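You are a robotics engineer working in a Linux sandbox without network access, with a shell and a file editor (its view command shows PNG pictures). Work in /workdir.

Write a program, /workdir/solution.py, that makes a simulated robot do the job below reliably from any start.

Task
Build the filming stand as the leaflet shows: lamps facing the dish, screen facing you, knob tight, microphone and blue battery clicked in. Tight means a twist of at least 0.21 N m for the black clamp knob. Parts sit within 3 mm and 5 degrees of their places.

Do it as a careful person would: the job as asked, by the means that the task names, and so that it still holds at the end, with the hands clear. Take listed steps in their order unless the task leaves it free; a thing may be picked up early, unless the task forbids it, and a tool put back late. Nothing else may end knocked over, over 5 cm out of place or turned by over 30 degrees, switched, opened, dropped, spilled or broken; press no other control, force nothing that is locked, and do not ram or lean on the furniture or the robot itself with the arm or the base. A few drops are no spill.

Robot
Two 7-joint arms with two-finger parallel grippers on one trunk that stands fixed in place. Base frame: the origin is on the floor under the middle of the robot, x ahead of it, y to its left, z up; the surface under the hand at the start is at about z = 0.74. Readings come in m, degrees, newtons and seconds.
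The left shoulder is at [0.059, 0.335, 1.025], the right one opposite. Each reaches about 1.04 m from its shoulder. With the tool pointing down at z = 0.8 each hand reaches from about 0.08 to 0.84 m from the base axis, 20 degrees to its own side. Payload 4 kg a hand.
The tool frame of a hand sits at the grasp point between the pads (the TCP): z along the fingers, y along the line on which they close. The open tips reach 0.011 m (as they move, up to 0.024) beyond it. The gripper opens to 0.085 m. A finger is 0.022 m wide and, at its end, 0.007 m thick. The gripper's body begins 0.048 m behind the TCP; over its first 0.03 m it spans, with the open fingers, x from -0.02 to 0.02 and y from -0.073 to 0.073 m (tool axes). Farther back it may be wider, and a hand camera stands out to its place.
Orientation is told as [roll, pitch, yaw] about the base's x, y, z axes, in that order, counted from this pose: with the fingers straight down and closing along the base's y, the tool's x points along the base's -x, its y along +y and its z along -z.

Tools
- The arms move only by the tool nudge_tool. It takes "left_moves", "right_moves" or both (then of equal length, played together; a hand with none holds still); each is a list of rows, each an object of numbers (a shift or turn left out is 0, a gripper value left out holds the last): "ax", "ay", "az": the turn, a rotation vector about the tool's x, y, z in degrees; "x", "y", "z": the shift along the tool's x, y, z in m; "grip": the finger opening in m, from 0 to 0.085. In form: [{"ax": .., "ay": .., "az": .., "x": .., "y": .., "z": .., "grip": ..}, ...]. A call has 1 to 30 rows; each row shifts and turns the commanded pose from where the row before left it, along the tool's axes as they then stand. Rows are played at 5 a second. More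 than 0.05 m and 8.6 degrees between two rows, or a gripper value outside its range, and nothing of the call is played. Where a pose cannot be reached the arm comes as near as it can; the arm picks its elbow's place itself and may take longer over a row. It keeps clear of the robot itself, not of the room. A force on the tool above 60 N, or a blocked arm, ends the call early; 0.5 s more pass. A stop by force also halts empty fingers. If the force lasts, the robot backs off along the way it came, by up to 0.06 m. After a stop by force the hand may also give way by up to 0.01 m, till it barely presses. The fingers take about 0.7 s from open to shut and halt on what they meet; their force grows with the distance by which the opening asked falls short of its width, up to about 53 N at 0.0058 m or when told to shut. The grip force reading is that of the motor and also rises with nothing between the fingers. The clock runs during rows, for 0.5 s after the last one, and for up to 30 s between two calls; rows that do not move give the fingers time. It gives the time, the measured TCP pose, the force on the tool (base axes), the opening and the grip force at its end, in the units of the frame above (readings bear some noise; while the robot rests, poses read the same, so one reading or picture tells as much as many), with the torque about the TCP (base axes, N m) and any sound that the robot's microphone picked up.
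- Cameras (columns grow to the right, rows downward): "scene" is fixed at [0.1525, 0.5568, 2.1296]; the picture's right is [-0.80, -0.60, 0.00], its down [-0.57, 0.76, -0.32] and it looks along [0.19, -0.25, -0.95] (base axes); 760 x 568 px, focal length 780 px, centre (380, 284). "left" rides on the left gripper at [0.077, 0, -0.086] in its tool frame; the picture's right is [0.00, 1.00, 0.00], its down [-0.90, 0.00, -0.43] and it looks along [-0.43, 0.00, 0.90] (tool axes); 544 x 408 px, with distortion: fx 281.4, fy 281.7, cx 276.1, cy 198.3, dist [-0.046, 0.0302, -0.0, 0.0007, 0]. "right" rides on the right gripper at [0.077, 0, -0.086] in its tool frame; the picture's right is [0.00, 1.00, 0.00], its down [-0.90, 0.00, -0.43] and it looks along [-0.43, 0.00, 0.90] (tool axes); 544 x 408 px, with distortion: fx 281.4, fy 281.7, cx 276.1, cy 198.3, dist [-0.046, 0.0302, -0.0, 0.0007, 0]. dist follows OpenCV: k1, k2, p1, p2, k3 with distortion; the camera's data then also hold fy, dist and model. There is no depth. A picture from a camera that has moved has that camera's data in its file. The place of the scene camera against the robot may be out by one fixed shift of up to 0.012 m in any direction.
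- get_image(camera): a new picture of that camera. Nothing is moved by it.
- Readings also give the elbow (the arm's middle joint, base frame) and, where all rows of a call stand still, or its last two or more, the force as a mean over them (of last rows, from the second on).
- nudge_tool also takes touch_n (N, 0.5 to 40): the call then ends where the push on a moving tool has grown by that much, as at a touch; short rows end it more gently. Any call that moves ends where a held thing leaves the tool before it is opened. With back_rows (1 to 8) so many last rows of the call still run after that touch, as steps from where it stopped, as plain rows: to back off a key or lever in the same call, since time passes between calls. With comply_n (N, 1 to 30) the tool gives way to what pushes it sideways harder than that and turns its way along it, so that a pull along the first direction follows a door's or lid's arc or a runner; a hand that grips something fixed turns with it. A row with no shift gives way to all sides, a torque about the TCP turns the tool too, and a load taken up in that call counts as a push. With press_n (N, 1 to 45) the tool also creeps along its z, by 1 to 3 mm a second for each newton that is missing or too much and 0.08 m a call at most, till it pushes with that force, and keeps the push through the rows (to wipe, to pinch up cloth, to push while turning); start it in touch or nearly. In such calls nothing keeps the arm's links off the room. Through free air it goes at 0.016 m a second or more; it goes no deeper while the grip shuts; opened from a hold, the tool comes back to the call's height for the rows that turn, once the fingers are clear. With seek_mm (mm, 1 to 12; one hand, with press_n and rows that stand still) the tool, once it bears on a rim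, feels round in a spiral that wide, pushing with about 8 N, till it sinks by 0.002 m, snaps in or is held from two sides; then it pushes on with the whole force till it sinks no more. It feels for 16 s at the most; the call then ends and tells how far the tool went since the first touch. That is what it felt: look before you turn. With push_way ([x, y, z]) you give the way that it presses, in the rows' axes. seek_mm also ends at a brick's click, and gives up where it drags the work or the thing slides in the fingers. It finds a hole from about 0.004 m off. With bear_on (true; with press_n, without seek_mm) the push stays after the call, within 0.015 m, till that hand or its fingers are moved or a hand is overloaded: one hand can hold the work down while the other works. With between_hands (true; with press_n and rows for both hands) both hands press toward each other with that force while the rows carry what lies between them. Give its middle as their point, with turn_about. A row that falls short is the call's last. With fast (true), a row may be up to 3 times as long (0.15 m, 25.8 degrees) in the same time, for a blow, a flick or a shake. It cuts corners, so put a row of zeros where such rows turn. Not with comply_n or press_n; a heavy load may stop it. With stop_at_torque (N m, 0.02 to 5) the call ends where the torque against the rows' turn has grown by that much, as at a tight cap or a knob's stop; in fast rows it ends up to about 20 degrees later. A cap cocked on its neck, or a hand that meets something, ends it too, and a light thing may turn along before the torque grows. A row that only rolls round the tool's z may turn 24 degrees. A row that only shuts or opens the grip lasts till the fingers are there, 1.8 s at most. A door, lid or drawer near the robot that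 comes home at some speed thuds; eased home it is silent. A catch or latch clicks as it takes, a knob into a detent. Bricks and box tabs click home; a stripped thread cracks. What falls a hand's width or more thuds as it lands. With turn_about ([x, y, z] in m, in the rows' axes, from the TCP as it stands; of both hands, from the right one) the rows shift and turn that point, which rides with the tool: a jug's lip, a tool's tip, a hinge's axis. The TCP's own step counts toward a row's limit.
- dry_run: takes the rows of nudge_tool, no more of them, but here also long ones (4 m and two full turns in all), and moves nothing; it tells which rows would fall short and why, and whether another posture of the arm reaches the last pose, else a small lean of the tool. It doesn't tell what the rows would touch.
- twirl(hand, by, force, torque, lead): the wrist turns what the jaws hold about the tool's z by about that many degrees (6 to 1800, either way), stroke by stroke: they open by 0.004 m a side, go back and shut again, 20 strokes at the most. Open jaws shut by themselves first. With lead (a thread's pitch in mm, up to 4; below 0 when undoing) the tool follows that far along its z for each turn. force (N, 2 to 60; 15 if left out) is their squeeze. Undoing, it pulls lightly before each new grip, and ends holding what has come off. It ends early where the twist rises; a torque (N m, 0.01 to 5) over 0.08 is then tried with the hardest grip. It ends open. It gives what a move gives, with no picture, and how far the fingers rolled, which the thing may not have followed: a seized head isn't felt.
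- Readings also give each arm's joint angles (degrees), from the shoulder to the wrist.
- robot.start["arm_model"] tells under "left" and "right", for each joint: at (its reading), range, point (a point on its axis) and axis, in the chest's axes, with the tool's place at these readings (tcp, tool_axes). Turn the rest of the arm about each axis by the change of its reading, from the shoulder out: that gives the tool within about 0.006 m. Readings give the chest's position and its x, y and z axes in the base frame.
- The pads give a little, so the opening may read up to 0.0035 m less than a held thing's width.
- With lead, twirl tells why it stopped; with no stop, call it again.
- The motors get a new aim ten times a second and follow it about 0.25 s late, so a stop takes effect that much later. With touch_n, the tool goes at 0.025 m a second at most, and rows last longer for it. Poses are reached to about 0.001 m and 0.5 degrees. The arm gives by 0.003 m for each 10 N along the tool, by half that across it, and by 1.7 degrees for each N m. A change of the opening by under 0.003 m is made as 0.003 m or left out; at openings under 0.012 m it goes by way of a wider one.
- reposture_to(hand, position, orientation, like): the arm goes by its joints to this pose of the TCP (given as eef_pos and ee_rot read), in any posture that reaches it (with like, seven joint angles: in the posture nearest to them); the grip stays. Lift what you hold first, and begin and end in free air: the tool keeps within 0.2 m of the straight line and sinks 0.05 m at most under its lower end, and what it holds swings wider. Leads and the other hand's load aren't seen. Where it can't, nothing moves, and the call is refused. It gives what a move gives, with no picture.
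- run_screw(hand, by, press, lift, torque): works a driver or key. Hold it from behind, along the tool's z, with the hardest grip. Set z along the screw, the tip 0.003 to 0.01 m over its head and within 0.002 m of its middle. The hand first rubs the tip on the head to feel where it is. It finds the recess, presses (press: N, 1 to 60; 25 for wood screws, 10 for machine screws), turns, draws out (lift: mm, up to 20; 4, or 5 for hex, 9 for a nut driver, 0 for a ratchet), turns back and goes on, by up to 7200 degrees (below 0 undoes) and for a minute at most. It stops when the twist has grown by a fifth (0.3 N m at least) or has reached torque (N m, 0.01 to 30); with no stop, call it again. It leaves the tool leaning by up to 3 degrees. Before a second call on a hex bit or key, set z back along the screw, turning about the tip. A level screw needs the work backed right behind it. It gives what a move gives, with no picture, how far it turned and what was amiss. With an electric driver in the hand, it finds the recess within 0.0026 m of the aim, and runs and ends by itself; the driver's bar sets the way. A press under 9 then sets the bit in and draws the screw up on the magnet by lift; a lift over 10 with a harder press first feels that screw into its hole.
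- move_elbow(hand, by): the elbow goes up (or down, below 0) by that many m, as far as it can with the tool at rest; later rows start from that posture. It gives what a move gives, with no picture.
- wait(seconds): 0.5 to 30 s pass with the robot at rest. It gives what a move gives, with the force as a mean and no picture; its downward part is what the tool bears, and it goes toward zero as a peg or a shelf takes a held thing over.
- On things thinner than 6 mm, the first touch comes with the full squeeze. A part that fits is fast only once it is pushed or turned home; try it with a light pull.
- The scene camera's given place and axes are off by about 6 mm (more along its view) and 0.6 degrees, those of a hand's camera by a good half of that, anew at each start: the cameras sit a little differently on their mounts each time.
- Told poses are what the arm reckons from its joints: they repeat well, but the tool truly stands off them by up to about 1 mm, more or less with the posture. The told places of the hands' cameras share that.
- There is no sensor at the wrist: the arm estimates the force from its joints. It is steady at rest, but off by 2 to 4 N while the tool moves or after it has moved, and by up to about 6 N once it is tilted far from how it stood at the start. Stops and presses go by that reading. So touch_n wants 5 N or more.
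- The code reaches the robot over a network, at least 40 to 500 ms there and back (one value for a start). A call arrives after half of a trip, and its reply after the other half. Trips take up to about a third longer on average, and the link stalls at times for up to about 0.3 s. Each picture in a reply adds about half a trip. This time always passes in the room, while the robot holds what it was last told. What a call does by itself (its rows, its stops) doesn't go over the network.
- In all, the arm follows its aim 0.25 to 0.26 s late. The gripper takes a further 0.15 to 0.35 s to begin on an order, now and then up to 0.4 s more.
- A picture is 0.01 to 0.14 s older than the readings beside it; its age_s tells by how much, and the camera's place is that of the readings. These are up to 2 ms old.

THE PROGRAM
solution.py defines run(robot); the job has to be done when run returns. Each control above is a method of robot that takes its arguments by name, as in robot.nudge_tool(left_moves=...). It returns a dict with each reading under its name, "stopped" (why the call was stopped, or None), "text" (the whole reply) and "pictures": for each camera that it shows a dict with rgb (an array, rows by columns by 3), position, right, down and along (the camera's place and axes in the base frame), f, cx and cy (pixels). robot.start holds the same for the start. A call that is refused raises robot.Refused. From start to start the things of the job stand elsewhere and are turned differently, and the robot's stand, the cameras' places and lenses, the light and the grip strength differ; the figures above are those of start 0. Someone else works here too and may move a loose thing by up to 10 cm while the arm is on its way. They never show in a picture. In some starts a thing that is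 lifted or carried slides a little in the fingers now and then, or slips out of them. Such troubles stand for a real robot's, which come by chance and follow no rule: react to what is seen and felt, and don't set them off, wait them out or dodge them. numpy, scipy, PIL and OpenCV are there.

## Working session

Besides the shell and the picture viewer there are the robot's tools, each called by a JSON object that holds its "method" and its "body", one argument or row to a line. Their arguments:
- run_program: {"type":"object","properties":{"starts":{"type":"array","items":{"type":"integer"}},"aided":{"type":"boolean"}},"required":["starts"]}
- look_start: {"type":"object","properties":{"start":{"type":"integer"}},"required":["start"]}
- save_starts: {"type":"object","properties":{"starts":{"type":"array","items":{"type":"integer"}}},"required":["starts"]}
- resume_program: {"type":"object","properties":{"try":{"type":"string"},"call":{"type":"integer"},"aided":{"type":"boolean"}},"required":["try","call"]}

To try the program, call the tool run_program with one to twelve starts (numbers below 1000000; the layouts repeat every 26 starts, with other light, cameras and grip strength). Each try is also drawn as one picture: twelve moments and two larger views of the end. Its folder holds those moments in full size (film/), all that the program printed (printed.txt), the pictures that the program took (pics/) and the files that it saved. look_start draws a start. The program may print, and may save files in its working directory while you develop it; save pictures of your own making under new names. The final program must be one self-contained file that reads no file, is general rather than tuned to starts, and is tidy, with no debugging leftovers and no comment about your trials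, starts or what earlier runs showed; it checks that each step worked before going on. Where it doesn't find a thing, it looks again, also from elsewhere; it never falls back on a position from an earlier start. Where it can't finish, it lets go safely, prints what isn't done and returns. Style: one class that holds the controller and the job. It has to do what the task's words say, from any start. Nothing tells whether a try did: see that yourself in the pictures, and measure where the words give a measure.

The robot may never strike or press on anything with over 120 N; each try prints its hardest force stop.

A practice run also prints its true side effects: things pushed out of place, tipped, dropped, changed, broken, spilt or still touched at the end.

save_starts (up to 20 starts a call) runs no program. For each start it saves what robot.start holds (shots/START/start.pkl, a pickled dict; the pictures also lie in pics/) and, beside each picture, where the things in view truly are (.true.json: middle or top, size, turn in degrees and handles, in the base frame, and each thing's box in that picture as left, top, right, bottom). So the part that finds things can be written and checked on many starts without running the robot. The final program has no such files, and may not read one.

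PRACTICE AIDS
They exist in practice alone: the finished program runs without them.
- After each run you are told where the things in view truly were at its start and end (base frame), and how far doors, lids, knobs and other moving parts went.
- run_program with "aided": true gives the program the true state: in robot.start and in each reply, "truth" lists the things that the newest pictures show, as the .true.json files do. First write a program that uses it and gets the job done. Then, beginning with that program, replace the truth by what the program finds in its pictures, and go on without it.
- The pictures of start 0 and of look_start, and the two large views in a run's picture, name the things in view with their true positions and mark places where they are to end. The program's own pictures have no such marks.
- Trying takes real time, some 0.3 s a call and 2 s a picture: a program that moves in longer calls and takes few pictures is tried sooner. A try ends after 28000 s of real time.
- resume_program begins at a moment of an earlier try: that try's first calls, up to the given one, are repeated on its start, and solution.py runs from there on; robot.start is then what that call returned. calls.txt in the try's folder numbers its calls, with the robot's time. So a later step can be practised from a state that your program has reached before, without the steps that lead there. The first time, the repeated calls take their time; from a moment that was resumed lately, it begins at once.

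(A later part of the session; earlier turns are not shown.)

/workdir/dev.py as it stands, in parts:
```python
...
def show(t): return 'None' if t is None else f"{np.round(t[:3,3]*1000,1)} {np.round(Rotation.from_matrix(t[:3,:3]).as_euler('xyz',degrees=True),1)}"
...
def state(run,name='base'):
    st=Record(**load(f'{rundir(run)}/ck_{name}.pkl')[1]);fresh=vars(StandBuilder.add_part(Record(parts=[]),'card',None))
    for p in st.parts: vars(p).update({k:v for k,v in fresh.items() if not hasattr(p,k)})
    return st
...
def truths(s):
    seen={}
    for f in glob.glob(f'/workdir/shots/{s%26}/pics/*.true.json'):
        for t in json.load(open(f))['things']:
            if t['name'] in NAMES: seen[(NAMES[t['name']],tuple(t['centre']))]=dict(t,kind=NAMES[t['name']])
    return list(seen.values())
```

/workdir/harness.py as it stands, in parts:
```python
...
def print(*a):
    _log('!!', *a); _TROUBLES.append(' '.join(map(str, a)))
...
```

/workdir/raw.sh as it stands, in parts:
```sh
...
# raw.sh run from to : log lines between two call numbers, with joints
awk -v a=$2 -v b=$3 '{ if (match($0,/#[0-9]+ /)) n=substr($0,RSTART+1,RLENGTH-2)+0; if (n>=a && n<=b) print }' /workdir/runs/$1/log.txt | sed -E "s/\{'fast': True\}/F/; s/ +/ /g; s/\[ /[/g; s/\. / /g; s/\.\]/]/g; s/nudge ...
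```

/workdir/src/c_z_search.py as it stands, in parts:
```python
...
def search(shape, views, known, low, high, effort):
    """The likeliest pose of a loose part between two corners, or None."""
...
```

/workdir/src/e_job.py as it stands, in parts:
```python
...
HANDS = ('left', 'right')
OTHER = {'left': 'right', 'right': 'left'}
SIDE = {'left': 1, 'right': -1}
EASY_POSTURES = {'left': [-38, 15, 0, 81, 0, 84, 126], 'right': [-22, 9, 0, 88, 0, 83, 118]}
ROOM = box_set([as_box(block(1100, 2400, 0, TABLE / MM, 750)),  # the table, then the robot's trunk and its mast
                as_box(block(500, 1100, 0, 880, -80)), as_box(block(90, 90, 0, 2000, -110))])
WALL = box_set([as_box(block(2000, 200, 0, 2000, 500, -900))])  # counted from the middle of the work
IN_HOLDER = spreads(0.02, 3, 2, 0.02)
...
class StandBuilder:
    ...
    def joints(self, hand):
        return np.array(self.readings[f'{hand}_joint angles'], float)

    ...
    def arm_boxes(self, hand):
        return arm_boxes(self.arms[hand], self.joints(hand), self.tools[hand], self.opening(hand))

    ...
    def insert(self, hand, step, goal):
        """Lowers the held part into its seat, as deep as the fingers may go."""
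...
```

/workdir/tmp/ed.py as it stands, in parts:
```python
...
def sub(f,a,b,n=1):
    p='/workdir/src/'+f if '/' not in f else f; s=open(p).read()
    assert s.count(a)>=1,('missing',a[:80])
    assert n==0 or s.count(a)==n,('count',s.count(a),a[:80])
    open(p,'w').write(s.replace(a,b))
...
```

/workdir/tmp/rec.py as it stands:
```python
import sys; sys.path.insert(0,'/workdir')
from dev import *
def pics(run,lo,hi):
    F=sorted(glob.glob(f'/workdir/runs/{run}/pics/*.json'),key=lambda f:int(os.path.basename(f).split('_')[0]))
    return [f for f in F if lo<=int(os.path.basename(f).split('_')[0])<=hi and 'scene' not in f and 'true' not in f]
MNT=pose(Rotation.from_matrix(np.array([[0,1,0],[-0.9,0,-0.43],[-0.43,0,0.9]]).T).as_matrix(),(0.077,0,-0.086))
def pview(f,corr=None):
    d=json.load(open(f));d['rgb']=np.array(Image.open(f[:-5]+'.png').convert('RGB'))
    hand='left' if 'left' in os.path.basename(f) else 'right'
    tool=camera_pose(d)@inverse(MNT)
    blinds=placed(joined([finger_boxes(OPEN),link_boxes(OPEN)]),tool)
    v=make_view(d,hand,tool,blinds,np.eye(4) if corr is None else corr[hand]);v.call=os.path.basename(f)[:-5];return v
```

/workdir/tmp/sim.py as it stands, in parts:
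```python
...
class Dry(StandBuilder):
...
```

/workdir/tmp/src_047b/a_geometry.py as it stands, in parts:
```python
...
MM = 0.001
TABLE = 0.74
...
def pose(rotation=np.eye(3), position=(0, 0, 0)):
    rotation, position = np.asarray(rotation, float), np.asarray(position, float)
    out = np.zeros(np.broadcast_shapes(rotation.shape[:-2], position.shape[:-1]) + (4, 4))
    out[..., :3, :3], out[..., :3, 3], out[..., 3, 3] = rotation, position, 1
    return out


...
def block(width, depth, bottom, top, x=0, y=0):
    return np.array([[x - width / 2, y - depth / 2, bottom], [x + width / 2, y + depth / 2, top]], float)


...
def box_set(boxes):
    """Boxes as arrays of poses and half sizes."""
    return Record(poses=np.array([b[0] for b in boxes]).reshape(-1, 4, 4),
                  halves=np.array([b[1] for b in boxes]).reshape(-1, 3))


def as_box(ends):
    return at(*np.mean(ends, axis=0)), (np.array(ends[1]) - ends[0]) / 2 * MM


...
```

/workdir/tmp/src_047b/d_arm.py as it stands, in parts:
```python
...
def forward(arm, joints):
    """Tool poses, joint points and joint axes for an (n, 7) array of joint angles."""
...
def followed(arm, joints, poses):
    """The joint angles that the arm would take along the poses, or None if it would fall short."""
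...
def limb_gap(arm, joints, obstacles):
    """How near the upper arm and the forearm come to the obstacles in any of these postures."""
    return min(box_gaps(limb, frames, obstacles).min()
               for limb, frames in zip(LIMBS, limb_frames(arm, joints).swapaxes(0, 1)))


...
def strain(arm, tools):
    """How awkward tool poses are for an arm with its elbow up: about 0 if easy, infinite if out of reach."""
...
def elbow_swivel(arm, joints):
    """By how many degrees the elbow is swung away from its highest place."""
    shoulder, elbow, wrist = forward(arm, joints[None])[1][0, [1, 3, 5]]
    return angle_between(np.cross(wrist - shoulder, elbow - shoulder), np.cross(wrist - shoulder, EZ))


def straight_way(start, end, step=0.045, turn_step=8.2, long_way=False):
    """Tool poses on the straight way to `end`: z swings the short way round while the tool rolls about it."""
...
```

```bash
cd /workdir && grep -H "leant\|brushed\|struck\|bumped\|knocked" runs/0{3,4}*/log.txt | sed -E "s/runs.//; s/.log.txt: */ /; s/\{'fast': True\}/F/; s/ +/ /g; s/ F=\[[^]]*\]//" | cut -c1-230; W=200 ./raw.sh 047_start27 340 389 | grep " r n=\|unwind right\|=====" | tail -12; sed -n 1,227p src/d_arm.py
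```

```text
044_start167 #224 t=491 nudge l n=11 F p=[407.1 8.6 926.8] r=[-25. 35. 135.] w=85.3 g=0 q=[ -72 -37 -113 123 -17 11 -2] the left forearm leant on something, up to 26 N
047_start27 #389 t=792 nudge r n=9 F p=[329.7 -20.3 927. ] r=[ 25. 35. -135.] w=85.3 g=0 q=[-52 -44 -97 129 -35 18 8] the right forearm leant on something, up to 7 N
 #360 r n=1 p=[433.6 163.9 908.5] r=[-0 15 -90] F=[0.6 1.4 -0.4] w=55.9 g=43 q=[34 43 -25 74 9 53 34] 
 #362 r n=3 p=[434.4 192.7 909 ] r=[-0 17 -90] F=[-0.1 0.5 -2.3] w=55.9 g=43 q=[36 45 -25 71 9 53 33] 
 #363 r n=3 {t8} p=[434.4 191.9 899.8] r=[-1 18 -90] F=[0.8 1.8 -0.6] w=55.9 g=43 q=[36 46 -26 72 9 51 34] 
 #369 r n=2 p=[434.1 192.9 899.7] r=[-0 17 -91] F=[0.7 0.9 -1.8] w=55.9 g=44 q=[36 46 -25 72 9 52 32] 
 #370 r n=7 {t6} p=[434.7 192.1 874.5] r=[-1 17 -90] F=[0.9 0.7 1 ] w=55.9 g=44 q=[36 48 -25 73 9 48 33] 
#371 r n=2 p=[434.3 192.7 873.3] r=[-0 17 -90] F=[1.6 0.8 -0.5] w=78.3 g=0 q=[36 48 -25 74 10 48 33] 
#372 r n=3 p=[434.5 191.9 913 ] r=[-0 17 -90] F=[1.2 0.6 -0.7] w=78.3 g=0 q=[36 45 -25 71 9 53 33] 
 #373 r n=2 p=[434.5 192 913.2] r=[-0 17 -90] F=[1.1 0.6 -0.6] w=85.3 g=0 q=[36 45 -25 71 9 54 33] 
===== right lamp after call 374 real=1079
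#375 r n=12 F p=[409.7 -445.4 1070 ] r=[-0 0 -90] F=[-0.7 0.3 0 ] w=85.3 g=0 q=[-32 9 -16 93 2 79 106] 
 #389 r n=9 F p=[329.7 -20.3 927 ] r=[25 35 -135] F=[-0.8 0.9 0 ] w=85.3 g=0 q=[-52 -44 -97 129 -35 18 8] the right forearm leant on something, up to 7 N
 > unwind right


# ---------------------------------------------------------------------------------------------
# The hand's shape and the arm's kinematics.
# ---------------------------------------------------------------------------------------------

OPEN = 0.085
DOWN = np.diag([-1.0, 1.0, -1.0])
MOUNT = pose(np.stack([EY, turn(EY, -25.5) @ -EX, turn(EY, -25.5) @ EZ], 1), (0.077, 0, -0.086))


def tip_reach(opening):
    """How far the fingertips stand beyond the TCP at an opening."""
    return 0.011 - 0.044 + np.sqrt(0.0575 ** 2 - (np.asarray(opening) / 2 - 0.0055) ** 2)


def bar(start, end, width, thickness):
    """A box between two points of the tool's y-z plane (millimetres)."""
    start, end = np.array([0, *start]) * MM, np.array([0, *end]) * MM
    sizes = np.array([width * MM, thickness * MM, np.linalg.norm(end - start)])
    return pose(swing(EZ, unit(end - start)), (start + end) / 2), sizes / 2


def finger_boxes(opening):
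    """The two finger ends in the tool frame."""
    gap, tip = opening / MM / 2, tip_reach(opening) / MM
    pads = [block(22, 7, tip - 37.5, tip, 0, side * (gap + 3.5)) for side in (-1, 1)]
    backs = [block(17, 7, tip - 40, tip - 6, 0, side * (gap + 10)) for side in (-1, 1)]
    return box_set([as_box(b) for b in pads + backs])


def link_boxes(opening):
    """The fingers' links and the palm in the tool frame."""
    gap, tip = opening / MM / 2, tip_reach(opening) / MM
    crank = [np.interp(gap, (0, 20, 42.5), values) for values in ((58, 64, 66), (-66, -80, -96))]
    boxes = [as_box(block(38, 44, -70, -48)), as_box(block(38, 88, -100, -66))]
    for side in np.array([(-1, 1), (1, 1)]):
        boxes += [bar(side * (gap + 8, tip - 41), side * (13, -84), 38, 13),
                  bar(side * (gap + 6, tip - 42), side * (gap + 33, tip - 51), 28, 14),
                  bar(side * (gap + 28, tip - 48), side * crank, 22, 14)]
    return box_set(boxes)


WRIST = box_set([as_box(block(76, 76, -160, -97)), as_box(block(88, 88, -355, -160)),
                 as_box(block(22, 34, -124, -81, -44)), as_box(block(36, 96, -180, -143, 50)),
                 as_box(block(36, 10, -128, -102, 54)), (MOUNT @ at(z=-14), np.array([14, 14, 14]) * MM)])


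def hand_boxes(opening):
    return joined([finger_boxes(opening), link_boxes(opening), WRIST])


def make_arm(model, chest):
    """The joints of an arm in the base frame, from the robot's own description of it."""
    return Record(zero=np.array(model['at']), limits=np.array(model['range']).T,
                  points=apply(chest, model['point']), axes=unit(model['axis']) @ chest[:3, :3].T,
                  tool=chest @ pose(Rotation.from_matrix(np.transpose(model['tool_axes'])).as_matrix(), model['tcp']))


def forward(arm, joints):
    """Tool poses, joint points and joint axes for an (n, 7) array of joint angles."""
    steps = turn(arm.axes, joints - arm.zero)
    r, p = np.eye(3), np.zeros((len(joints), 3))
    points, axes = [], []
    for k in range(7):
        points.append(r @ arm.points[k] + p)
        r = r @ steps[:, k]
        axes.append(r @ arm.axes[k])
        p = points[-1] - r @ arm.points[k]
    return pose(r, p) @ arm.tool, np.stack(points, 1), np.stack(axes, 1)


def joint_step(arm, joints, wanted):
    """The smallest change of the joints toward a tool pose, and what was amiss before it."""
    (now,), (points,), (axes,) = forward(arm, joints[None])
    error = np.r_[wanted[:3, 3] - now[:3, 3], rotation_vector(wanted[:3, :3] @ now[:3, :3].T)]
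    jacobian = np.hstack([np.cross(axes, now[:3, 3] - points), axes]).T
    step = jacobian.T @ np.linalg.solve(jacobian @ jacobian.T + 1e-4 * np.eye(6), error)
    return joints + np.degrees(step), np.abs(error).max()


def followed(arm, joints, poses):
    """The joint angles that the arm would take along the poses, or None if it would fall short."""
    track = [joints]
    low = np.minimum(arm.limits[0] + (5, 5, 5, 14, 5, 3, 5), joints - 0.5)
    high = np.maximum(arm.limits[1] - (5, 5, 5, 3, 5, 3, 5), joints + 0.5)
    for t in poses:
        for _ in range(4):
            joints, amiss = joint_step(arm, joints, t)
            if amiss < 0.004:
                break
        if amiss > 0.004 or (joints < low).any() or (joints > high).any() or np.abs(joints - track[-1]).max() > 45:
            return None
        track.append(joints)
    return np.array(track[1:])


def limb_frames(arm, joints):
    """Frames in the middle of the upper arm and the forearm, with z along them."""
    points = forward(arm, joints)[1]
    start, end = points[:, [1, 3]].reshape(-1, 3), points[:, [3, 5]].reshape(-1, 3)
    along = unit(end - start)
    across = unit(np.cross(along, (0.01, 0.02, 1)))
    return pose(np.stack([across, np.cross(along, across), along], -1), (start + end) / 2).reshape(-1, 2, 4, 4)


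LIMBS = [box_set([as_box(block(100, 100, -length / 2, length / 2))]) for length in (500, 400)]


def limb_gap(arm, joints, obstacles):
    """How near the upper arm and the forearm come to the obstacles in any of these postures."""
    return min(box_gaps(limb, frames, obstacles).min()
               for limb, frames in zip(LIMBS, limb_frames(arm, joints).swapaxes(0, 1)))


def arm_boxes(arm, joints, tool, opening):
    return joined([placed(hand_boxes(opening), tool), *map(placed, LIMBS, limb_frames(arm, joints[None])[0])])


def strain(arm, tools):
    """How awkward tool poses are for an arm with its elbow up: about 0 if easy, infinite if out of reach."""
    shoulder = arm.points[1]
    upper, fore, hand = np.linalg.norm(np.diff([*arm.points[[1, 3, 5]], arm.tool[:3, 3]], axis=0), axis=1)
    offset = tools[..., :3, 3] - hand * tools[..., :3, 2] - shoulder
    reach, way = np.linalg.norm(offset, axis=-1), unit(offset)
    along = (upper ** 2 - fore ** 2 + reach ** 2) / (2 * reach)
    across = np.sqrt(np.maximum(upper ** 2 - along ** 2, 0))
    elbow = along[..., None] * way + across[..., None] * unit(EZ - way * way[..., 2:])
    bend = angle_between(offset - elbow, tools[..., :3, 2])
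    cost = (np.maximum(reach - 0.66, 0) / 0.04) ** 2 + (np.maximum(0.36 - reach, 0) / 0.06) ** 2
    lean = np.degrees(np.arcsin(np.clip(np.sum(unit(offset * (1, 1, 0)) * elbow, -1) / upper, -1, 1)))
    forearm = ((offset - elbow)[..., None, :] @ tools[..., :3, :2])[..., 0, :]
    roll = np.abs(np.degrees(np.arctan2(forearm[..., 1], forearm[..., 0])))
    cost += (np.maximum(bend - 95, 0) / 12) ** 2 + (np.maximum(32 - bend, 0) / 12) ** 2
    cost += (np.maximum(15 - lean, 0) / 6) ** 2 + (np.maximum(roll - 152, 0) / 14) ** 2
    feasible = (reach < 0.72) & (reach > 0.27) & (bend < 112) & (lean > 0) & (offset[..., 0] > 0)
    return np.where(feasible, cost, np.inf)


def elbow_swivel(arm, joints):
    """By how many degrees the elbow is swung away from its highest place."""
    shoulder, elbow, wrist = forward(arm, joints[None])[1][0, [1, 3, 5]]
    return angle_between(np.cross(wrist - shoulder, elbow - shoulder), np.cross(wrist - shoulder, EZ))


def straight_way(start, end, step=0.045, turn_step=8.2, long_way=False):
    """Tool poses on the straight way to `end`: z swings the short way round while the tool rolls about it."""
    tilt = swing(start[:3, 2], end[:3, 2])
    roll = heading(((tilt @ start[:3, :3]).T @ end[:3, :3])[:, 0])
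    roll -= 360 * np.sign(roll) * long_way
    shift = end[:3, 3] - start[:3, 3]
    count = int(np.ceil(max(np.linalg.norm(shift) / step, np.hypot(angle_of(tilt), roll) / turn_step, 1e-6)))
    shares = np.arange(1, count + 1) / count
    tilts = Rotation.from_rotvec(shares[:, None] * rotation_vector(tilt)).as_matrix()
    return pose(tilts @ start[:3, :3] @ turn(EZ, shares * roll), start[:3, 3] + shares[:, None] * shift)


def rows_along(start, poses):
    """The rows for nudge_tool that take the tool through the poses."""
    steps = inverse(np.concatenate([start[None], poses[:-1]])) @ poses
    values = np.hstack([steps[:, :3, 3], np.degrees(rotation_vector(steps[:, :3, :3]))])
    return [dict(zip(('x', 'y', 'z', 'ax', 'ay', 'az'), map(float, row))) for row in values]


LIFTS = sorted(itertools.product((0, 0.03, 0.07, 0.12, 0.17, 0.23), repeat=2),
               key=lambda pair: sum(pair) + 0.3 * max(pair))
# A lift may slant: its share toward the shoulder, and how far that is swung aside.
SLANTS = [(0, 0), (0.3, 0), (0.6, 0), (1, 0), (0.5, -55), (0.5, 55)]


def plan_route(arm, joints, start, goal, body, obstacles, margin=0.02):
    """A way up, across and down for the hand's boxes: its corners and the joint angles at its end, or None."""
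    def clear(poses, least):
        return box_gaps(body, poses, obstacles).min() >= least

    @functools.cache
    def corner(end, lift):
        foot = (start, goal)[end]
        inward = unit((arm.points[1] - foot[:3, 3]) * (1, 1, 0))
        shares, swings = np.transpose(SLANTS if lift else SLANTS[:1])
        tops = shifted(foot, lift * (EZ + shares[:, None] * (turn(EZ, swings) @ inward)))
        costs = (strain(arm, tops) if lift else 0) + 3 * shares + np.abs(swings) / 50
        costs[box_gaps(body, tops, obstacles) < margin] = np.inf
        least = min(box_gaps(body, foot, obstacles)[0] - 2 * MM, 6 * MM)
        return next((top for top in tops[cheapest(costs)] if clear(straight_way(foot, top, 0.02), least)), None)

    for long_way in (False, True):
        misses = 0
        for rise, fall in LIFTS:
            up, over = corner(0, rise), corner(1, fall)
            if up is None or over is None or not clear(straight_way(up, over, 0.025, 8, long_way), margin - 3 * MM):
                continue
            legs = [(start, up, False), (up, over, long_way), (over, goal, False)]
            poses = np.concatenate([straight_way(a, b, 0.05, 15, far) for a, b, far in legs])
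            track = followed(arm, joints, poses)
            if track is not None and limb_gap(arm, track, obstacles) > 2 * margin - 0.03:
                return Record(legs=legs, joints=track[-1])
            misses += 1
            if misses == 2:
                break
    return None


def joint_way(arm, joints, goal, body, obstacles):
    """Joint angles, a small step apart, on a clear way from one posture to another; or None."""
    span = np.abs(goal - joints).max()
    for spread in np.linspace(0.03 * span, 45, 40):
        shares = np.linspace(0, 1, 5 * int((span + 3 * spread) / 20 + 1) + 1)[1:, None]
        detour = 4 * shares * (1 - shares) * spread * CHANCE.normal(size=7)
        way = np.clip(joints + shares * (goal - joints) + detour, *arm.limits)
        if min(box_gaps(body, forward(arm, way)[0], obstacles).min(), limb_gap(arm, way, obstacles)) > 0.012:
            return way[4::5]
    return None


def tool_rotation(yaw, pitch=0, roll=0):
    return turn(EZ, yaw) @ turn(EY, pitch) @ turn(EX, roll) @ DOWN


SIGHT = turn(EY, -12) @ EZ
STANCES = tool_rotation(*np.array(list(itertools.product(
    range(0, 360, 15), range(-55, 40, 15), (-25, -12, 0, 12, 25)))).T)


def viewpoints(target, distance):
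    """Tool poses from which the hand's camera sees a point well clear of the fingers."""
    return pose(STANCES, target - STANCES @ (distance * SIGHT + MOUNT[:3, 3]))
```

```bash
cd /workdir && W=200 ./raw.sh 044_start167 205 228 | grep " n=\|look_across\|=====\|!!" | tail -9; sed -n '/    def hover_pose/,/    def insert/p' src/e_job.py; cat > tmp/ln.py <<'E'
from rec import *
for run,ck,hand,q0,q,qo in (('047_start27','right_lamp','right',[-32,9,-16,93,2,79,106],[-52,-44,-97,129,-35,18,8],[54,35,19,90,-13,57,-120]),('044_start167','end','left',None,[-72,-37,-113,123,-17,11,-2],None)):
    st=state(run,ck);arm=st.arms[hand];q=np.array(q,float)
    T,P,A=forward(arm,q[None]);print(run,'tool',show(T[0]),'shoulder/elbow/wrist',P[0,[1,3,5]]*1000,'swivel',elbow_swivel(arm,q),'strain',strain(arm,T[0]),'edge',st.edge)
    if qo:
        qo=np.array(qo,float);To,Po,_=forward(st.arms[OTHER[hand]],qo[None]);print('other',Po[0,[1,3,5]]*1000,'gap',limb_gap(arm,q[None],arm_boxes(st.arms[OTHER[hand]],qo,To[0],0.05)))
    print('room gap',limb_gap(arm,q[None],ROOM))
    if q0:
        q0=np.array(q0,float);tr=followed(arm,q0,straight_way(forward(arm,q0[None])[0][0],T[0],0.05,15));print(tr.round()[::2],tr[-1].round(),elbow_swivel(arm,tr[-1]),forward(arm,tr[-1:])[1][0,[1,3,5]]*1000)
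E
python tmp/ln.py
```

```text
 #218 r n=22 p=[512.6 -5.4 899 ] r=[-0 -2 93] F=[-0.5 1.9 -3.6] w=55.9 g=50 q=[63 49 56 78 -42 74 -92] 
 #219 move_ r n=0 {'by': 0.3} p=[512.9 -5.4 899.4] r=[-0 -2 93] F=[1.3 -0.5 -3.3] w=55.9 g=50 q=[44 40 18 77 -14 64 -112] : row 1
 #221 r n=2 p=[512.3 -19.9 898.3] r=[0 -1 92] F=[2.5 0.3 -3.4] w=55.9 g=50 q=[44 40 18 78 -14 64 -111] 
 #222 r n=3 {t8} p=[512.6 -20.1 890.5] r=[-0 -2 93] F=[0.9 1.9 -2.7] w=55.9 g=50 q=[44 40 18 80 -14 62 -110] 
 > look_across right right lamp
 #224 l n=11 F p=[407.1 8.6 926.8] r=[-25 35 135] F=[-1.1 1.6 3.3] w=85.3 g=0 q=[-72 -37 -113 123 -17 11 -2] the left forearm leant on something, up to 26 N
 #226 l n=11 F p=[509.8 399.4 1098.4] r=[-25 35 135] F=[-2 0.9 2 ] w=85.3 g=0 q=[-23 -4 -2 116 -33 34 80] 
 #227 repos l n=0  p=[486.6 462.5 1057.2] r=[-20 20 123] F=[-1.3 -0.1 2 ] w=85.3 g=0 q=[-26 4 3 107 -23 49 95] 
 #228 repos l n=0  p=[450.6 528.9 1046.8] r=[-12 8 108] F=[-0.1 -0.5 1.1] w=85.3 g=0 q=[-35 12 0 95 -12 64 110] 
    def hover_pose(self, hand, step, goal):
        """A tool pose over the seat from which the camera sees the host past the held part."""
        part, host = self.held[hand], self.built[step.host]
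        obstacles, body = joined(self.scenery(part)), self.body(hand)
        above = cleared(body, goal @ part.grasp.pose, obstacles, step.depth + 0.015)
        back = unit(-above[:3, 0] * (1, 1, 0))
        mouth = apply(host.pose, host.shape.points)
        mouth = mouth[np.argsort(np.linalg.norm(mouth - apply(self.seat_of(step), step.depth * EZ), axis=1))[:80]]
        screens = joined([placed(part.shape.hull, inverse(part.grasp.pose)), finger_boxes(part.grasp.width)])
        best, least = above, np.inf
        for shift, lift in itertools.product((0, 0.015, 0.03, 0.045), (0, 0.02)):
            tool = shifted(above, shift * back + lift * EZ)
            cost = boxes_hide(placed(screens, tool), apply(tool, MOUNT[:3, 3]), mouth).mean() + 6 * (shift + lift)
            easy = strain(self.arms[hand], tool) < strain(self.arms[hand], above) + 1
            if cost < least and easy and box_gaps(body, tool, obstacles)[0] > 0.012:
                best, least = tool, cost
        return best

    def look_across(self, hand, step):
        """A list with the other hand's view of the held part, shifted to show the host where it is thought to be."""
        other, host = OTHER[hand], self.built[step.host]
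        mouth = apply(step.seat, (step.depth + 0.004) * EZ)
        across = unit(self.tools[hand][:3, 1] * (1, 1, 0))
        views = self.look_at(other, apply(host.pose, mouth), 0.22, [side * across - 0.8 * EZ for side in (-1, 1)])
        self.rest(other)
        belief = spreads(0.05, 0.05, 1.5, 0.5)
        for view in views:
            found = refitted(host.shape, host.pose, [view], self.known(host), belief, [0.002], SLIDING)
            if is_borne_out(found):
                view.camera = shifted(view.camera, apply(host.pose, mouth) - apply(found.pose, mouth))
        return views

    def aim(self, hand, step, both):
        """Looks at the host and the held part, with one camera or both; tells whether the part sits as thought."""
        view = self.look(hand)
        self.see_stand(view, step.host)
        return not both and self.see_held(hand, [view]) or self.see_held(hand, [view, *self.look_across(hand, step)])

    def over_seat(self, hand, step, goal, least):
        """Moves the held part sideways to over its seat, at least so high; returns the tool's pose with it seated."""
        part, up = self.held[hand], self.seat_of(step)[:3, 2]
        tool = nearest_alike(part.shape, self.seat_of(step), goal) @ part.grasp.pose
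        self.shift_to(hand, shifted(tool, max((self.tools[hand][:3, 3] - tool[:3, 3]) @ up, step.depth + least) * up))
        return tool

    def line_up(self, hand, step, goal):
        """Brings the held part just over its seat, and starts anew if it turns out to have slid in the fingers."""
        for _ in range(4):
            self.travel(hand, self.hover_pose(hand, step, goal))
            if self.aim(hand, step, False):
                tool, up = self.over_seat(hand, step, goal, 0.012), self.seat_of(step)[:3, 2]
                if self.feel_to(hand, shifted(tool, (step.depth + 0.006) * up)) > 0.003:
                    self.shift_to(hand, shifted(self.tools[hand], 0.005 * up))
                if self.aim(hand, step, True):
                    return self.over_seat(hand, step, goal, 0.003)
            self.rise(hand, 0.015)
        raise RuntimeError(f'the {step.kind} does not keep its place in the hand')

    def insert(self, hand, step, goal):
047_start27 tool [333.  -28.4 925.5] [154.4 -34.5  44.2] shoulder/elbow/wrist [[  56.1  -333.36 1024.8 ]
 [-132.38 -104.02 1323.13]
 [ 126.64  -42.66 1155.68]] swivel 49.616885423217525 strain 0.29694944426840847 edge 0.2840000000000001
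other [[  64.4   333.06 1024.8 ]
 [ 207.53  136.72 1368.34]
 [ 429.63   -5.06 1196.67]] gap 0.03
room gap -0.021517343359392677
[[ -29.    4.  -18.  102.   -1.   71.   96.]
 [ -23.   -5.  -25.  118.   -4.   54.   73.]
 [ -21.   -9.  -43.  128.    2.   36.   36.]
 [ -56.  -11. -101.  133.   29.   23.  -24.]
 [ -57.  -34. -110.  129.   13.   15.  -40.]] [ -57.  -34. -110.  129.   13.   15.  -40.] 36.06686434124774 [[  55.85 -333.01 1024.8 ]
 [ -84.81 -135.78 1368.97]
 [ 126.68  -42.52 1155.73]]
044_start167 tool [403.6  11.6 922.6] [-154.9  -34.   -45.1] shoulder/elbow/wrist [[  54.77  331.63 1024.8 ]
 [ -33.31   89.08 1357.37]
 [ 200.09   30.13 1155.02]] swivel 37.051722556200275 strain 0.0 edge 0.2840000000000001
room gap -0.011435621979744987
```

```bash
cd /workdir && cat > tmp/ln2.py <<'E'
from rec import *
import re
rows=[]
for d in sorted(sum([glob.glob(f'/workdir/runs/{p}_*') for p in sys.argv[1:]],[])):
    if not os.path.exists(d+'/ck_base.pkl'): continue
    st=state(d,'base');ctx=''
    for l in open(d+'/log.txt'):
        if l.strip().startswith('>'): ctx=l.split()[1]
        m=re.search(r'#(\d+) t=\d+ \w+ ([lr]) n=.*?r=\[([^]]*)\].* q=\[([^]]*)\]',l)
        if m:
            h={'l':'left','r':'right'}[m.group(2)];q=np.array(m.group(4).split(),float);rows.append((d[14:],int(m.group(1)),h,q,ctx,st.arms[h],m.group(3)))
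print(len(rows))
R=[]
for run,n,h,q,ctx,arm,r in rows:
    T,P,_=forward(arm,q[None]);e=P[0,3]
    gap=np.linalg.norm(np.maximum(np.abs(e[:2]-(-0.11,0))-0.045,0))
    R.append((gap,elbow_swivel(arm,q),e,P[0,5]))
G=np.array([r[0] for r in R]);print('elbow-mast',[(x,int((G<x).sum())) for x in (0.07,0.1,0.13,0.16,0.2,0.25)])
S=np.array([r[1] for r in R]);print('swivel',[(x,int((S>x).sum())) for x in (30,40,50,60,70,80)])
for k in list(np.argsort(G)[:16])+list(np.argsort(-S)[:6]): print(rows[k][:3],rows[k][4],rows[k][3].astype(int),' '.join(rows[k][6].split()),round(G[k]*1000),round(S[k]),(R[k][2]*1000).astype(int),(R[k][3]*1000).astype(int))
E
python tmp/ln2.py 039 04[0-57]; cat tmp/sim.py | head -60
```

```text
23047
elbow-mast [(0.07, 11), (0.1, 55), (0.13, 132), (0.16, 205), (0.2, 299), (0.25, 594)]
swivel [(30, 1633), (40, 854), (50, 423), (60, 54), (70, 9), (80, 4)]
('039_start161', 351, 'left') look_across [-60 -41 -95 134  33  12  86] -0. -55. 15. 48 48 [ -91   92 1338] [ 165   87 1156]
('039_start161', 284, 'left') look_across [ -69  -37 -113  123   -9   12  -12] -25. 35. 135. 53 37 [ -45   94 1357] [ 184   23 1154]
('044_start167', 224, 'left') look_across [ -72  -37 -113  123  -17   11   -2] -25. 35. 135. 54 37 [ -33   89 1357] [ 200   30 1155]
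('039_start157', 307, 'left') look_across [-52 -44 -96 131 -45  16  19] -25. 35. 135. 59 50 [-132  103 1323] [ 127   53 1153]
('047_start27', 389, 'right') look_across [-52 -44 -97 129 -35  18   8] 25. 35. -135. 59 50 [-132 -104 1323] [ 126  -42 1155]
('047_start27', 444, 'right') look_across [-51 -44 -97 129 -37  18   9] 25. 35. -135. 62 50 [-136 -107 1323] [ 121  -41 1155]
('039_start159', 747, 'left') look_across [ -74  -36 -111  118  -11   11  116] -25. -40. 30. 63 38 [ -22   91 1361] [ 224   21 1180]
('039_start159', 759, 'left') look_across [ -75  -36 -112  119   -9   10  114] -25. -40. 30. 64 37 [ -18   90 1361] [ 225   26 1174]
('039_start159', 771, 'left') look_across [ -75  -36 -112  119   -8   10  114] -25. -40. 30. 64 37 [ -18   90 1361] [ 225   26 1174]
('045_start203', 248, 'left') look_across [ -73  -35 -126  116   23   20  -48] -25. 35. 135. 67 30 [ -26   99 1366] [ 170  -24 1155]
('047_start73', 279, 'left') look_across [ -62  -36 -107  115   15   40  122] 25. -40. -15. 69 40 [ -70  113 1361] [ 171   -8 1201]
('045_start187', 232, 'right') look_across [ -69  -34 -112  121    1   19  124] 0. -40. 0. 71 35 [ -39 -110 1370] [ 192  -23 1176]
('039_start172', 369, 'left') look_across [ -48  -44  -74  113  -21   45 -168] 33. -30. -46. 71 62 [-146  116 1323] [ 154   31 1285]
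('044_start176', 277, 'left') look_across [ -67  -34 -106  131  -32    7   16] -25. 35. 135. 71 37 [ -46  113 1370] [ 183   77 1159]
('039_start172', 274, 'right') look_across [ -58  -37 -108  126   -5   14  -21] 25. 35. -135. 74 39 [ -88 -118 1356] [ 138  -28 1158]
('044_start173', 365, 'left') look_across [-59 -36 -99 112   5  46 -44] -25. 35. 165. 75 43 [ -81  120 1361] [ 178   -4 1235]
('047_start29', 257, 'left') reach_round [ 41  88  90  68 -47  71 -70] 1. 45. -90. 451 89 [ 385   62 1033] [ 665  205 1030]
('047_start29', 410, 'left') reach_round [ 40  88  90  71 -48  67 -67] 3. 45. -88. 456 89 [ 389   68 1033] [ 659  230 1030]
('039_start163', 499, 'right') reach_round [-58  96 -83  89  38  54  76] 0. 60. -95. 729 88 [ 272 -691  987] [ 539 -527  955]
('045_start189', 490, 'right') reach_round [-36  95 -84  58  31  88  98] 0. 60. -66. 709 87 [ 393 -585  994] [ 682 -466  958]
('045_start191', 116, 'left') unwind [   8   50  106   82  129 -107   -4] -0. -0. 90. 516 76 [ 384  298 1290] [ 409  598 1379]
('047_start35', 113, 'left') unwind [   7   50  105   82  130 -107   -5] 0. 0. 90. 519 75 [ 385  303 1290] [ 407  605 1375]
"""kinematic dry run of the job from survey checkpoints: python tmp/sim.py run..."""
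from dev import *
import traceback
def stub(shape,t,*a,**k): return Record(pose=t,edges=.7,colours=.8,due=900,evidence=500,moved=0,lead=1)
import dev;dev.refitted=stub
class Dry(StandBuilder):
    def __init__(s,st): vars(s).update(vars(st));s.clicked=False;[setattr(p,'jammed',False) for p in s.parts];s.want=0;s.clock=0;s.notes=[];s.calls=0
    def call(s,control,**k):
        s.calls+=1;s.clicked=True;s.readings['stopped']=None;s.readings['heard']='click'
        if control=='twirl': s.readings['stopped']='torque asked';s.readings[k['hand']+'_width']=.047
        if control=='reposture_to':
            h=k['hand'];T=pose(tool_rotation(*k['orientation'][::-1]),k['position']);q=np.array(k['like'],float)
            for _ in range(20): q,_=joint_step(s.arms[h],q,T)
            s.readings[h+'_joint angles']=q;s.set_tool(h,T);s.notes.append('REPOSTURE');s.clock+=8
        if control=='move_elbow':
            h=k['hand'];q=s.joints(h);T=s.tools[h]
            for _ in range(30):
                q=q-np.array([0,0,np.clip(q[2],-3,3),0,0,0,0])
                for _ in range(2): q,_=joint_step(s.arms[h],q,T)
            s.readings[h+'_joint angles']=q;s.clock+=2
        for h in HANDS:
            rows=k.get(h+'_moves',[]);T=s.tools[h];q=s.joints(h);s.clock+=len(rows)*.2+.4
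            for w in rows:
                T=T@pose(Rotation.from_rotvec(np.radians([w.get(a,0) for a in('ax','ay','az')])).as_matrix(),[w.get(a,0) for a in'xyz'])
                for _ in range(5): q,e=joint_step(s.arms[h],q,T)
                if e>.004 or (q<s.arms[h].limits[0]).any() or (q>s.arms[h].limits[1]).any(): s.notes.append('SHORT'+h[0]+('e' if e>.004 else 'q%d'%np.argmax((q<s.arms[h].limits[0])|(q>s.arms[h].limits[1])))+':'+next(fr.name for fr in traceback.extract_stack()[::-1] if fr.name not in ('call','play','play_together','travel')))
                if 'grip' in w: s.readings[h+'_width']=max(w['grip'],s.want);s.readings[h+'_grasp_force']=40*(s.want>0)
            s.readings[h+'_joint angles']=q;s.set_tool(h,T)
        return s.readings
    def shut_on(s,hand,kind,grasp):
        s.want=grasp.width;super().shut_on(hand,kind,grasp);s.want=0
    def carry_base(s,plan,weigh):
        s.notes.append('to '+show(plan.way[-1]));super().carry_base(plan,False)
    def look(s,hand): return Record(camera=s.tools[hand]@MOUNT)
    def look_across(s,hand,step):
        v=super().look_across(hand,step);m=apply(s.seat_of(step),step.depth*EZ)
        s.notes.append('x%d'%angle_between(v[0].camera[:3,3]-m,(s.tools[hand]@MOUNT)[:3,3]-m) if v else 'NOVIEW');return v
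    def see_seated(s,hand,part,step):
        part.pose=nearest_alike(part.shape,s.seat_of(step),part.pose);part.doubtful=False;return 0
    def find_base_again(s): s.built['base'].doubtful=False
    def find_again(s,part):
        if part.pose is None: raise RuntimeError('missing')
        part.doubtful=False
    def put_down(s,hand,goal):
        part=s.held[hand];s.travel(hand,cleared(s.body(hand),goal@part.grasp.pose,joined(s.scenery(part))));s.shift_to(hand,goal@part.grasp.pose);s.let_go(hand);s.rise(hand,.05);s.notes.append('aside '+part.kind)
    def fetch(s,part,plan):
        g=plan.second or plan.grasp;tilt=lambda t:int(angle_between(t[:3,2],-EZ))
        s.notes.append(f"{plan.hand[0]}{'>' if plan.second else ''}{plan.cost:.0f}{' EDGE' if g.shut else ''}");return super().fetch(part,plan)
    def check_stand(s): pass
    def finish_part(s,part,step,height):
        if step.kind=='blue battery' and not part.keyed:
            part.pose, part.keyed, part.jammed = s.seat_of(step) @ pose(turn(EX, 180), 2 * part.shape.middle), True, True;raise RuntimeError('flip')
        super().finish_part(part,step,height)
    def persist(s,name,action,kind=None):
        t=time.time();s.notes=[]
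        try: super().persist(name,action,kind)
        finally: s.out.append(f"{''.join(w[:3] for w in name.split())}[{'%ds '%(time.time()-t) if time.time()-t>15 else ''}{' '.join(dict.fromkeys(s.notes))}]")
if __name__=='__main__':
  for r in sys.argv[1:]:
    b=Dry(state(r));b.find_everything=lambda:None;b.out=[];print('==',r)
```

```bash
cd /workdir && cat >> tmp/ln2.py <<'E'
W=np.array([r[3]*(1,SIDE[x[2]],1) for r,x in zip(R,rows)]);off=W-(0.059,0.335,1.025);B=np.degrees(np.arctan2(-off[:,1],off[:,0]))
C=np.array([x[4] for x in rows])
from collections import Counter
print('bearing  n  min gap  n<0.13')
for a in range(20,90,5):
    m=(B>=a)&(B<a+5)
    if m.any(): print(a,m.sum(),round(G[m].min()*1000),(G[m]<0.13).sum(),Counter(C[m].tolist()).most_common(5))
print(Counter(C[G<0.2].tolist()),Counter(C[G<0.15].tolist()))
E
python tmp/ln2.py 039 04[0-57] | tail -15
```

```text
20 1596 232 0 [('reach_round', 340), ('press_in', 318), ('line_up', 272), ('find_furniture', 134), ('look_across', 121)]
25 2149 245 0 [('press_in', 571), ('line_up', 484), ('reach_round', 287), ('look_across', 175), ('find_furniture', 158)]
30 1653 198 0 [('press_in', 507), ('line_up', 417), ('look_across', 179), ('see_seated', 117), ('reach_round', 115)]
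35 1505 219 0 [('press_in', 434), ('line_up', 367), ('reach_round', 169), ('look_across', 142), ('see_seated', 118)]
40 1413 107 1 [('press_in', 468), ('line_up', 344), ('reach_round', 152), ('look_across', 127), ('see_seated', 107)]
45 892 179 0 [('press_in', 270), ('line_up', 232), ('reach_round', 129), ('look_across', 82), ('see_seated', 66)]
50 464 108 3 [('reach_round', 125), ('press_in', 103), ('look_across', 66), ('line_up', 62), ('check_stand', 26)]
55 323 86 10 [('look_across', 98), ('reach_round', 89), ('press_in', 44), ('line_up', 40), ('check_stand', 26)]
60 175 63 24 [('look_across', 96), ('reach_round', 36), ('check_stand', 13), ('press_in', 13), ('line_up', 10)]
65 135 48 47 [('look_across', 109), ('check_stand', 16), ('reach_round', 6), ('find_again', 3), ('unwind', 1)]
70 110 67 25 [('look_across', 80), ('reach_round', 13), ('check_stand', 8), ('put_down', 4), ('find_again', 3)]
75 48 59 18 [('look_across', 42), ('check_stand', 3), ('see_seated', 2), ('unwind', 1)]
80 12 103 2 [('look_across', 12)]
85 2 119 2 [('look_across', 1), ('find_again', 1)]
Counter({'look_across': 229, 'reach_round': 32, 'line_up': 8, 'press_in': 8, 'find_again': 5, 'check_stand': 4, 'put_down': 4, 'unwind': 3, 'look_closer': 2, 'see_seated': 2, 'push_home': 1, 'find_furniture': 1}) Counter({'look_across': 167, 'reach_round': 8, 'line_up': 2, 'check_stand': 2, 'find_again': 2, 'unwind': 1})
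```

```bash
cd /workdir && cat >> tmp/ln2.py <<'E'
last={};PG=[]
for k,(run,n,h,q,ctx,arm,r) in enumerate(rows):
    p=last.get((run,h));last[run,h]=q
    if p is not None and B[k]>50 and np.abs(p-q).max()>30:
        T=forward(arm,np.array([p,q]))[0];best=None
        for far in (False,True):
            tr=followed(arm,p,straight_way(T[0],T[1],0.05,15,far))
            if tr is not None and (best is None or np.abs(tr[-1]-q).max()<np.abs(best-q).max()): best=tr[-1]
        if best is not None:
            e=forward(arm,best[None])[1][0,3];PG.append((np.linalg.norm(np.maximum(np.abs(e[:2]-(-0.11,0))-0.045,0)),G[k],B[k]))
PG=np.array(PG);print('pred gap: n, min real, 5% real')
for a in range(60,300,20):
    m=(PG[:,0]*1000>=a)&(PG[:,0]*1000<a+20)
    if m.any(): print(a,m.sum(),round(PG[m,1].min()*1000),round(np.percentile(PG[m,1],10)*1000),round(np.median(PG[m,1])*1000))
E
python tmp/ln2.py 039 04[0-57] | tail -13; tail -8 tmp/sim.py
```

```text
pred gap: n, min real, 5% real
60 10 63 64 92
80 14 59 64 87
100 18 77 89 96
120 18 94 103 118
140 13 106 109 132
160 12 81 119 144
180 17 102 113 171
200 30 76 109 201
220 37 100 110 179
240 48 98 111 213
260 71 90 134 262
280 91 93 143 283
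  for r in sys.argv[1:]:
    b=Dry(state(r));b.find_everything=lambda:None;b.out=[];print('==',r)
    for p in b.parts:
        if p.pose is None:
            c=([t['centre'] for t in truths(int(r.split('start')[-1])) if t['kind']==p.kind]+[(0.6,-0.45,0.76)])[0];p.pose=pose(position=np.array(c)-p.shape.middle);p.doubtful=False
    try: b.run()
    except Exception: print(traceback.format_exc()[-400:])
    print(' '.join(o for o in b.out if any(w in o for w in ('SHORT','NOVIEW','REPO','aside','blubat'))),f'clock {b.clock:.0f} calls {b.calls}',flush=True)
```

```bash
cd /workdir && cp -r src tmp/src_047c && cd tmp && python - <<'E'
from ed import *
sub('d_arm.py','''    cost += (np.maximum(15 - lean, 0) / 6) ** 2 + (np.maximum(roll - 152, 0) / 14) ** 2
''','''    cost += (np.maximum(15 - lean, 0) / 6) ** 2 + (np.maximum(roll - 152, 0) / 14) ** 2
    inward = np.degrees(np.arctan2(-np.sign(shoulder[1]) * offset[..., 1], offset[..., 0]))
    cost += (np.maximum(inward - 54, 0) / 5) ** 2  # reaching across the chest swings the elbow toward the mast
''')
sub('e_job.py','''ROOM = box_set([as_box(block(1100, 2400, 0, TABLE / MM, 750)),  # the table, then the robot's trunk and its mast
                as_box(block(500, 1100, 0, 880, -80)), as_box(block(90, 90, 0, 2000, -110))])
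''','''ROOM = box_set([as_box(block(1100, 2400, 0, TABLE / MM, 750)),  # the table, the trunk, and the mast with a wide berth
                as_box(block(500, 1100, 0, 880, -80)), as_box(block(220, 220, 0, 2000, -110))])
''')
E
cat > sim3.py <<'E'
import sys; sys.path.insert(0,'/workdir')
from sim import *
import re,warnings; warnings.filterwarnings('ignore')
X=[];GAP=[];BE=[];N=[]
_call=Dry.call
def call(s,control,**k):
    out=_call(s,control,**k)
    for h in HANDS:
        if h+'_moves' in k:
            P=forward(s.arms[h],s.joints(h)[None])[1][0];o=P[5]-P[1]
            GAP.append(np.linalg.norm(np.maximum(np.abs(P[3,:2]-(-0.11,0))-0.045,0)));BE.append(np.degrees(np.arctan2(-SIDE[h]*o[1],o[0])))
    return out
Dry.call=call
for r in sys.argv[1:]:
    b=Dry(state(r));b.find_everything=lambda:None;b.out=[]
    for p in b.parts:
        if p.pose is None:
            c=([t['centre'] for t in truths(int(r.split('start')[-1])) if t['kind']==p.kind]+[(0.6,-0.45,0.76)])[0];p.pose=pose(position=np.array(c)-p.shape.middle);p.doubtful=False
    try: b.run()
    except Exception: print(traceback.format_exc()[-400:])
    s=' '.join(b.out);X+=map(int,re.findall(r'\bx(\d+)',s));N.append([s.count(w) for w in ('SHORT','NOVIEW','REPO','aside','>')]);print('==',r,N[-1],f'clock {b.clock:.0f}',flush=True)
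GAP,BE=np.array(GAP),np.array(BE)
print('SUM short,noview,repo,aside,pass',np.sum(N,0),'x',np.percentile(X,[0,2,5,10,25,50]),'gap',[(x,int((GAP<x).sum())) for x in (.1,.13,.16,.2)],'bearing',[(x,int((BE>x).sum())) for x in (55,60,65,70)])
E
cd ..; export OMP_NUM_THREADS=1 OPENBLAS_NUM_THREADS=1; R=$(cd runs; ls -d 044_* 047_start27 045_start203 045_start187); (SRC=/workdir/tmp/src_047c python tmp/sim3.py $R > tmp/simA.txt 2>&1 &  python tmp/sim3.py $R > tmp/simB.txt 2>&1; wait); grep -hv "flip\|is built" tmp/simA.txt tmp/simB.txt
```

```text
== 044_start154 [0, 0, 4, 0, 2] clock 935
== 044_start155 [0, 0, 1, 0, 3] clock 864
== 044_start156 [1, 0, 1, 0, 3] clock 861
== 044_start158 [0, 0, 1, 1, 3] clock 837
== 044_start160 [0, 0, 1, 0, 3] clock 886
== 044_start162 [0, 0, 1, 1, 2] clock 857
== 044_start167 [0, 0, 1, 0, 2] clock 785
== 044_start169 [0, 0, 3, 1, 3] clock 1145
== 044_start171 [1, 1, 2, 0, 4] clock 981
== 044_start173 [0, 1, 1, 0, 2] clock 930
== 044_start176 [0, 0, 2, 0, 3] clock 869
== 044_start178 [0, 0, 2, 0, 2] clock 886
== 045_start187 [0, 0, 3, 1, 2] clock 997
== 045_start203 [0, 1, 0, 0, 4] clock 789
== 047_start27 [0, 1, 2, 1, 4] clock 964
SUM short,noview,repo,aside,pass [ 2  4 25  5 42] x [20. 30. 32. 34. 40. 52.] gap [(0.1, 6), (0.13, 15), (0.16, 21), (0.2, 33)] bearing [(55, 268), (60, 156), (65, 78), (70, 38)]
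== 044_start154 [4, 0, 2, 0, 2] clock 901
== 044_start155 [0, 0, 1, 0, 3] clock 862
== 044_start156 [0, 0, 1, 0, 3] clock 869
== 044_start158 [0, 0, 0, 1, 3] clock 756
== 044_start160 [0, 0, 1, 0, 3] clock 886
== 044_start162 [0, 0, 2, 1, 2] clock 882
== 044_start167 [0, 0, 0, 0, 2] clock 732
== 044_start169 [0, 0, 3, 1, 3] clock 993
== 044_start171 [4, 0, 2, 0, 4] clock 1012
== 044_start173 [0, 0, 2, 0, 2] clock 1022
== 044_start176 [0, 0, 2, 0, 3] clock 928
== 044_start178 [0, 0, 1, 0, 2] clock 843
== 045_start187 [0, 0, 1, 1, 2] clock 855
== 045_start203 [0, 0, 0, 0, 4] clock 812
== 047_start27 [0, 0, 1, 1, 4] clock 947
SUM short,noview,repo,aside,pass [ 8  0 19  5 42] x [11.  24.  25.9 30.  34.  44. ] gap [(0.1, 0), (0.13, 0), (0.16, 2), (0.2, 23)] bearing [(55, 108), (60, 16), (65, 4), (70, 2)]
```

```bash
cd /workdir && sed -i "s/f'clock {b.clock:.0f}',flush=True)/f'clock {b.clock:.0f}',[o for o in b.out if 'SHORT' in o or 'NOVIEW' in o or any(int(x)<27 for x in re.findall(r'\\\\bx(\\\\d+)',o))],flush=True)/" tmp/sim3.py && export OMP_NUM_THREADS=1 OPENBLAS_NUM_THREADS=1; R=($(cd runs; ls -d 044_* 047_start27 045_start203 045_start187)); (python tmp/sim3.py ${R[@]:0:8} > tmp/simA.txt 2>&1 &  python tmp/sim3.py ${R[@]:8} > tmp/simB.txt 2>&1; wait); grep -hv "flip$\|is built" tmp/simA.txt tmp/simB.txt | cut -c1-420
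```

```text
== 044_start154 [4, 0, 2, 0, 2] clock 901 ['blubat[r>8 SHORTlq6:shift_to SHORTlq6:feel_to SHORTlq6:grip SHORTlq6:follow x32 r>11 REPOSTURE x44]']
== 044_start155 [0, 0, 1, 0, 3] clock 862 ['lefsta[l0 x24]', 'leflam[r1 x17]']
== 044_start156 [0, 0, 1, 0, 3] clock 869 ['lefsta[l0 x26]']
== 044_start158 [0, 0, 0, 1, 3] clock 756 ['lefsta[l0 x23]', 'leflam[r3 x25]', 'riglambat[r1 x11]']
== 044_start160 [0, 0, 1, 0, 3] clock 886 []
== 044_start162 [0, 0, 2, 1, 2] clock 882 []
== 044_start167 [0, 0, 0, 0, 2] clock 732 []
== 044_start169 [0, 0, 3, 1, 3] clock 993 ['leflambat[l2 x26]', 'blubat[r>7 x24 l>6 REPOSTURE x56]']
SUM short,noview,repo,aside,pass [ 4  0 10  3 21] x [11.   24.   28.85 30.   35.   44.  ] gap [(0.1, 0), (0.13, 0), (0.16, 1), (0.2, 5)] bearing [(55, 47), (60, 9), (65, 4), (70, 2)]
== 044_start171 [4, 0, 2, 0, 4] clock 1012 ['powban[l>5 SHORTrq6:shift_to SHORTrq6:feel_to SHORTrq6:grip SHORTlq4:follow REPOSTURE x37]', 'lefsta[l0 x24]', 'leflambat[r3 x20]']
== 044_start173 [0, 0, 2, 0, 2] clock 1022 []
== 044_start176 [0, 0, 2, 0, 3] clock 928 ['riglam[r2 x24]', 'leflambat[l2 x24]']
== 044_start178 [0, 0, 1, 0, 2] clock 843 ['lefsta[l0 x24]', 'blubat[r>7 x24 l>6 x57]']
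== 045_start187 [0, 0, 1, 1, 2] clock 855 ['lefsta[l0 x24]', 'col[l0 x25]']
== 045_start203 [0, 0, 0, 0, 4] clock 812 []
== 047_start27 [0, 0, 1, 1, 4] clock 947 ['lefsta[l0 x24]']
SUM short,noview,repo,aside,pass [ 4  0  9  2 21] x [20. 24. 24. 30. 33. 43.] gap [(0.1, 0), (0.13, 0), (0.16, 1), (0.2, 18)] bearing [(55, 61), (60, 7), (65, 0), (70, 0)]
```

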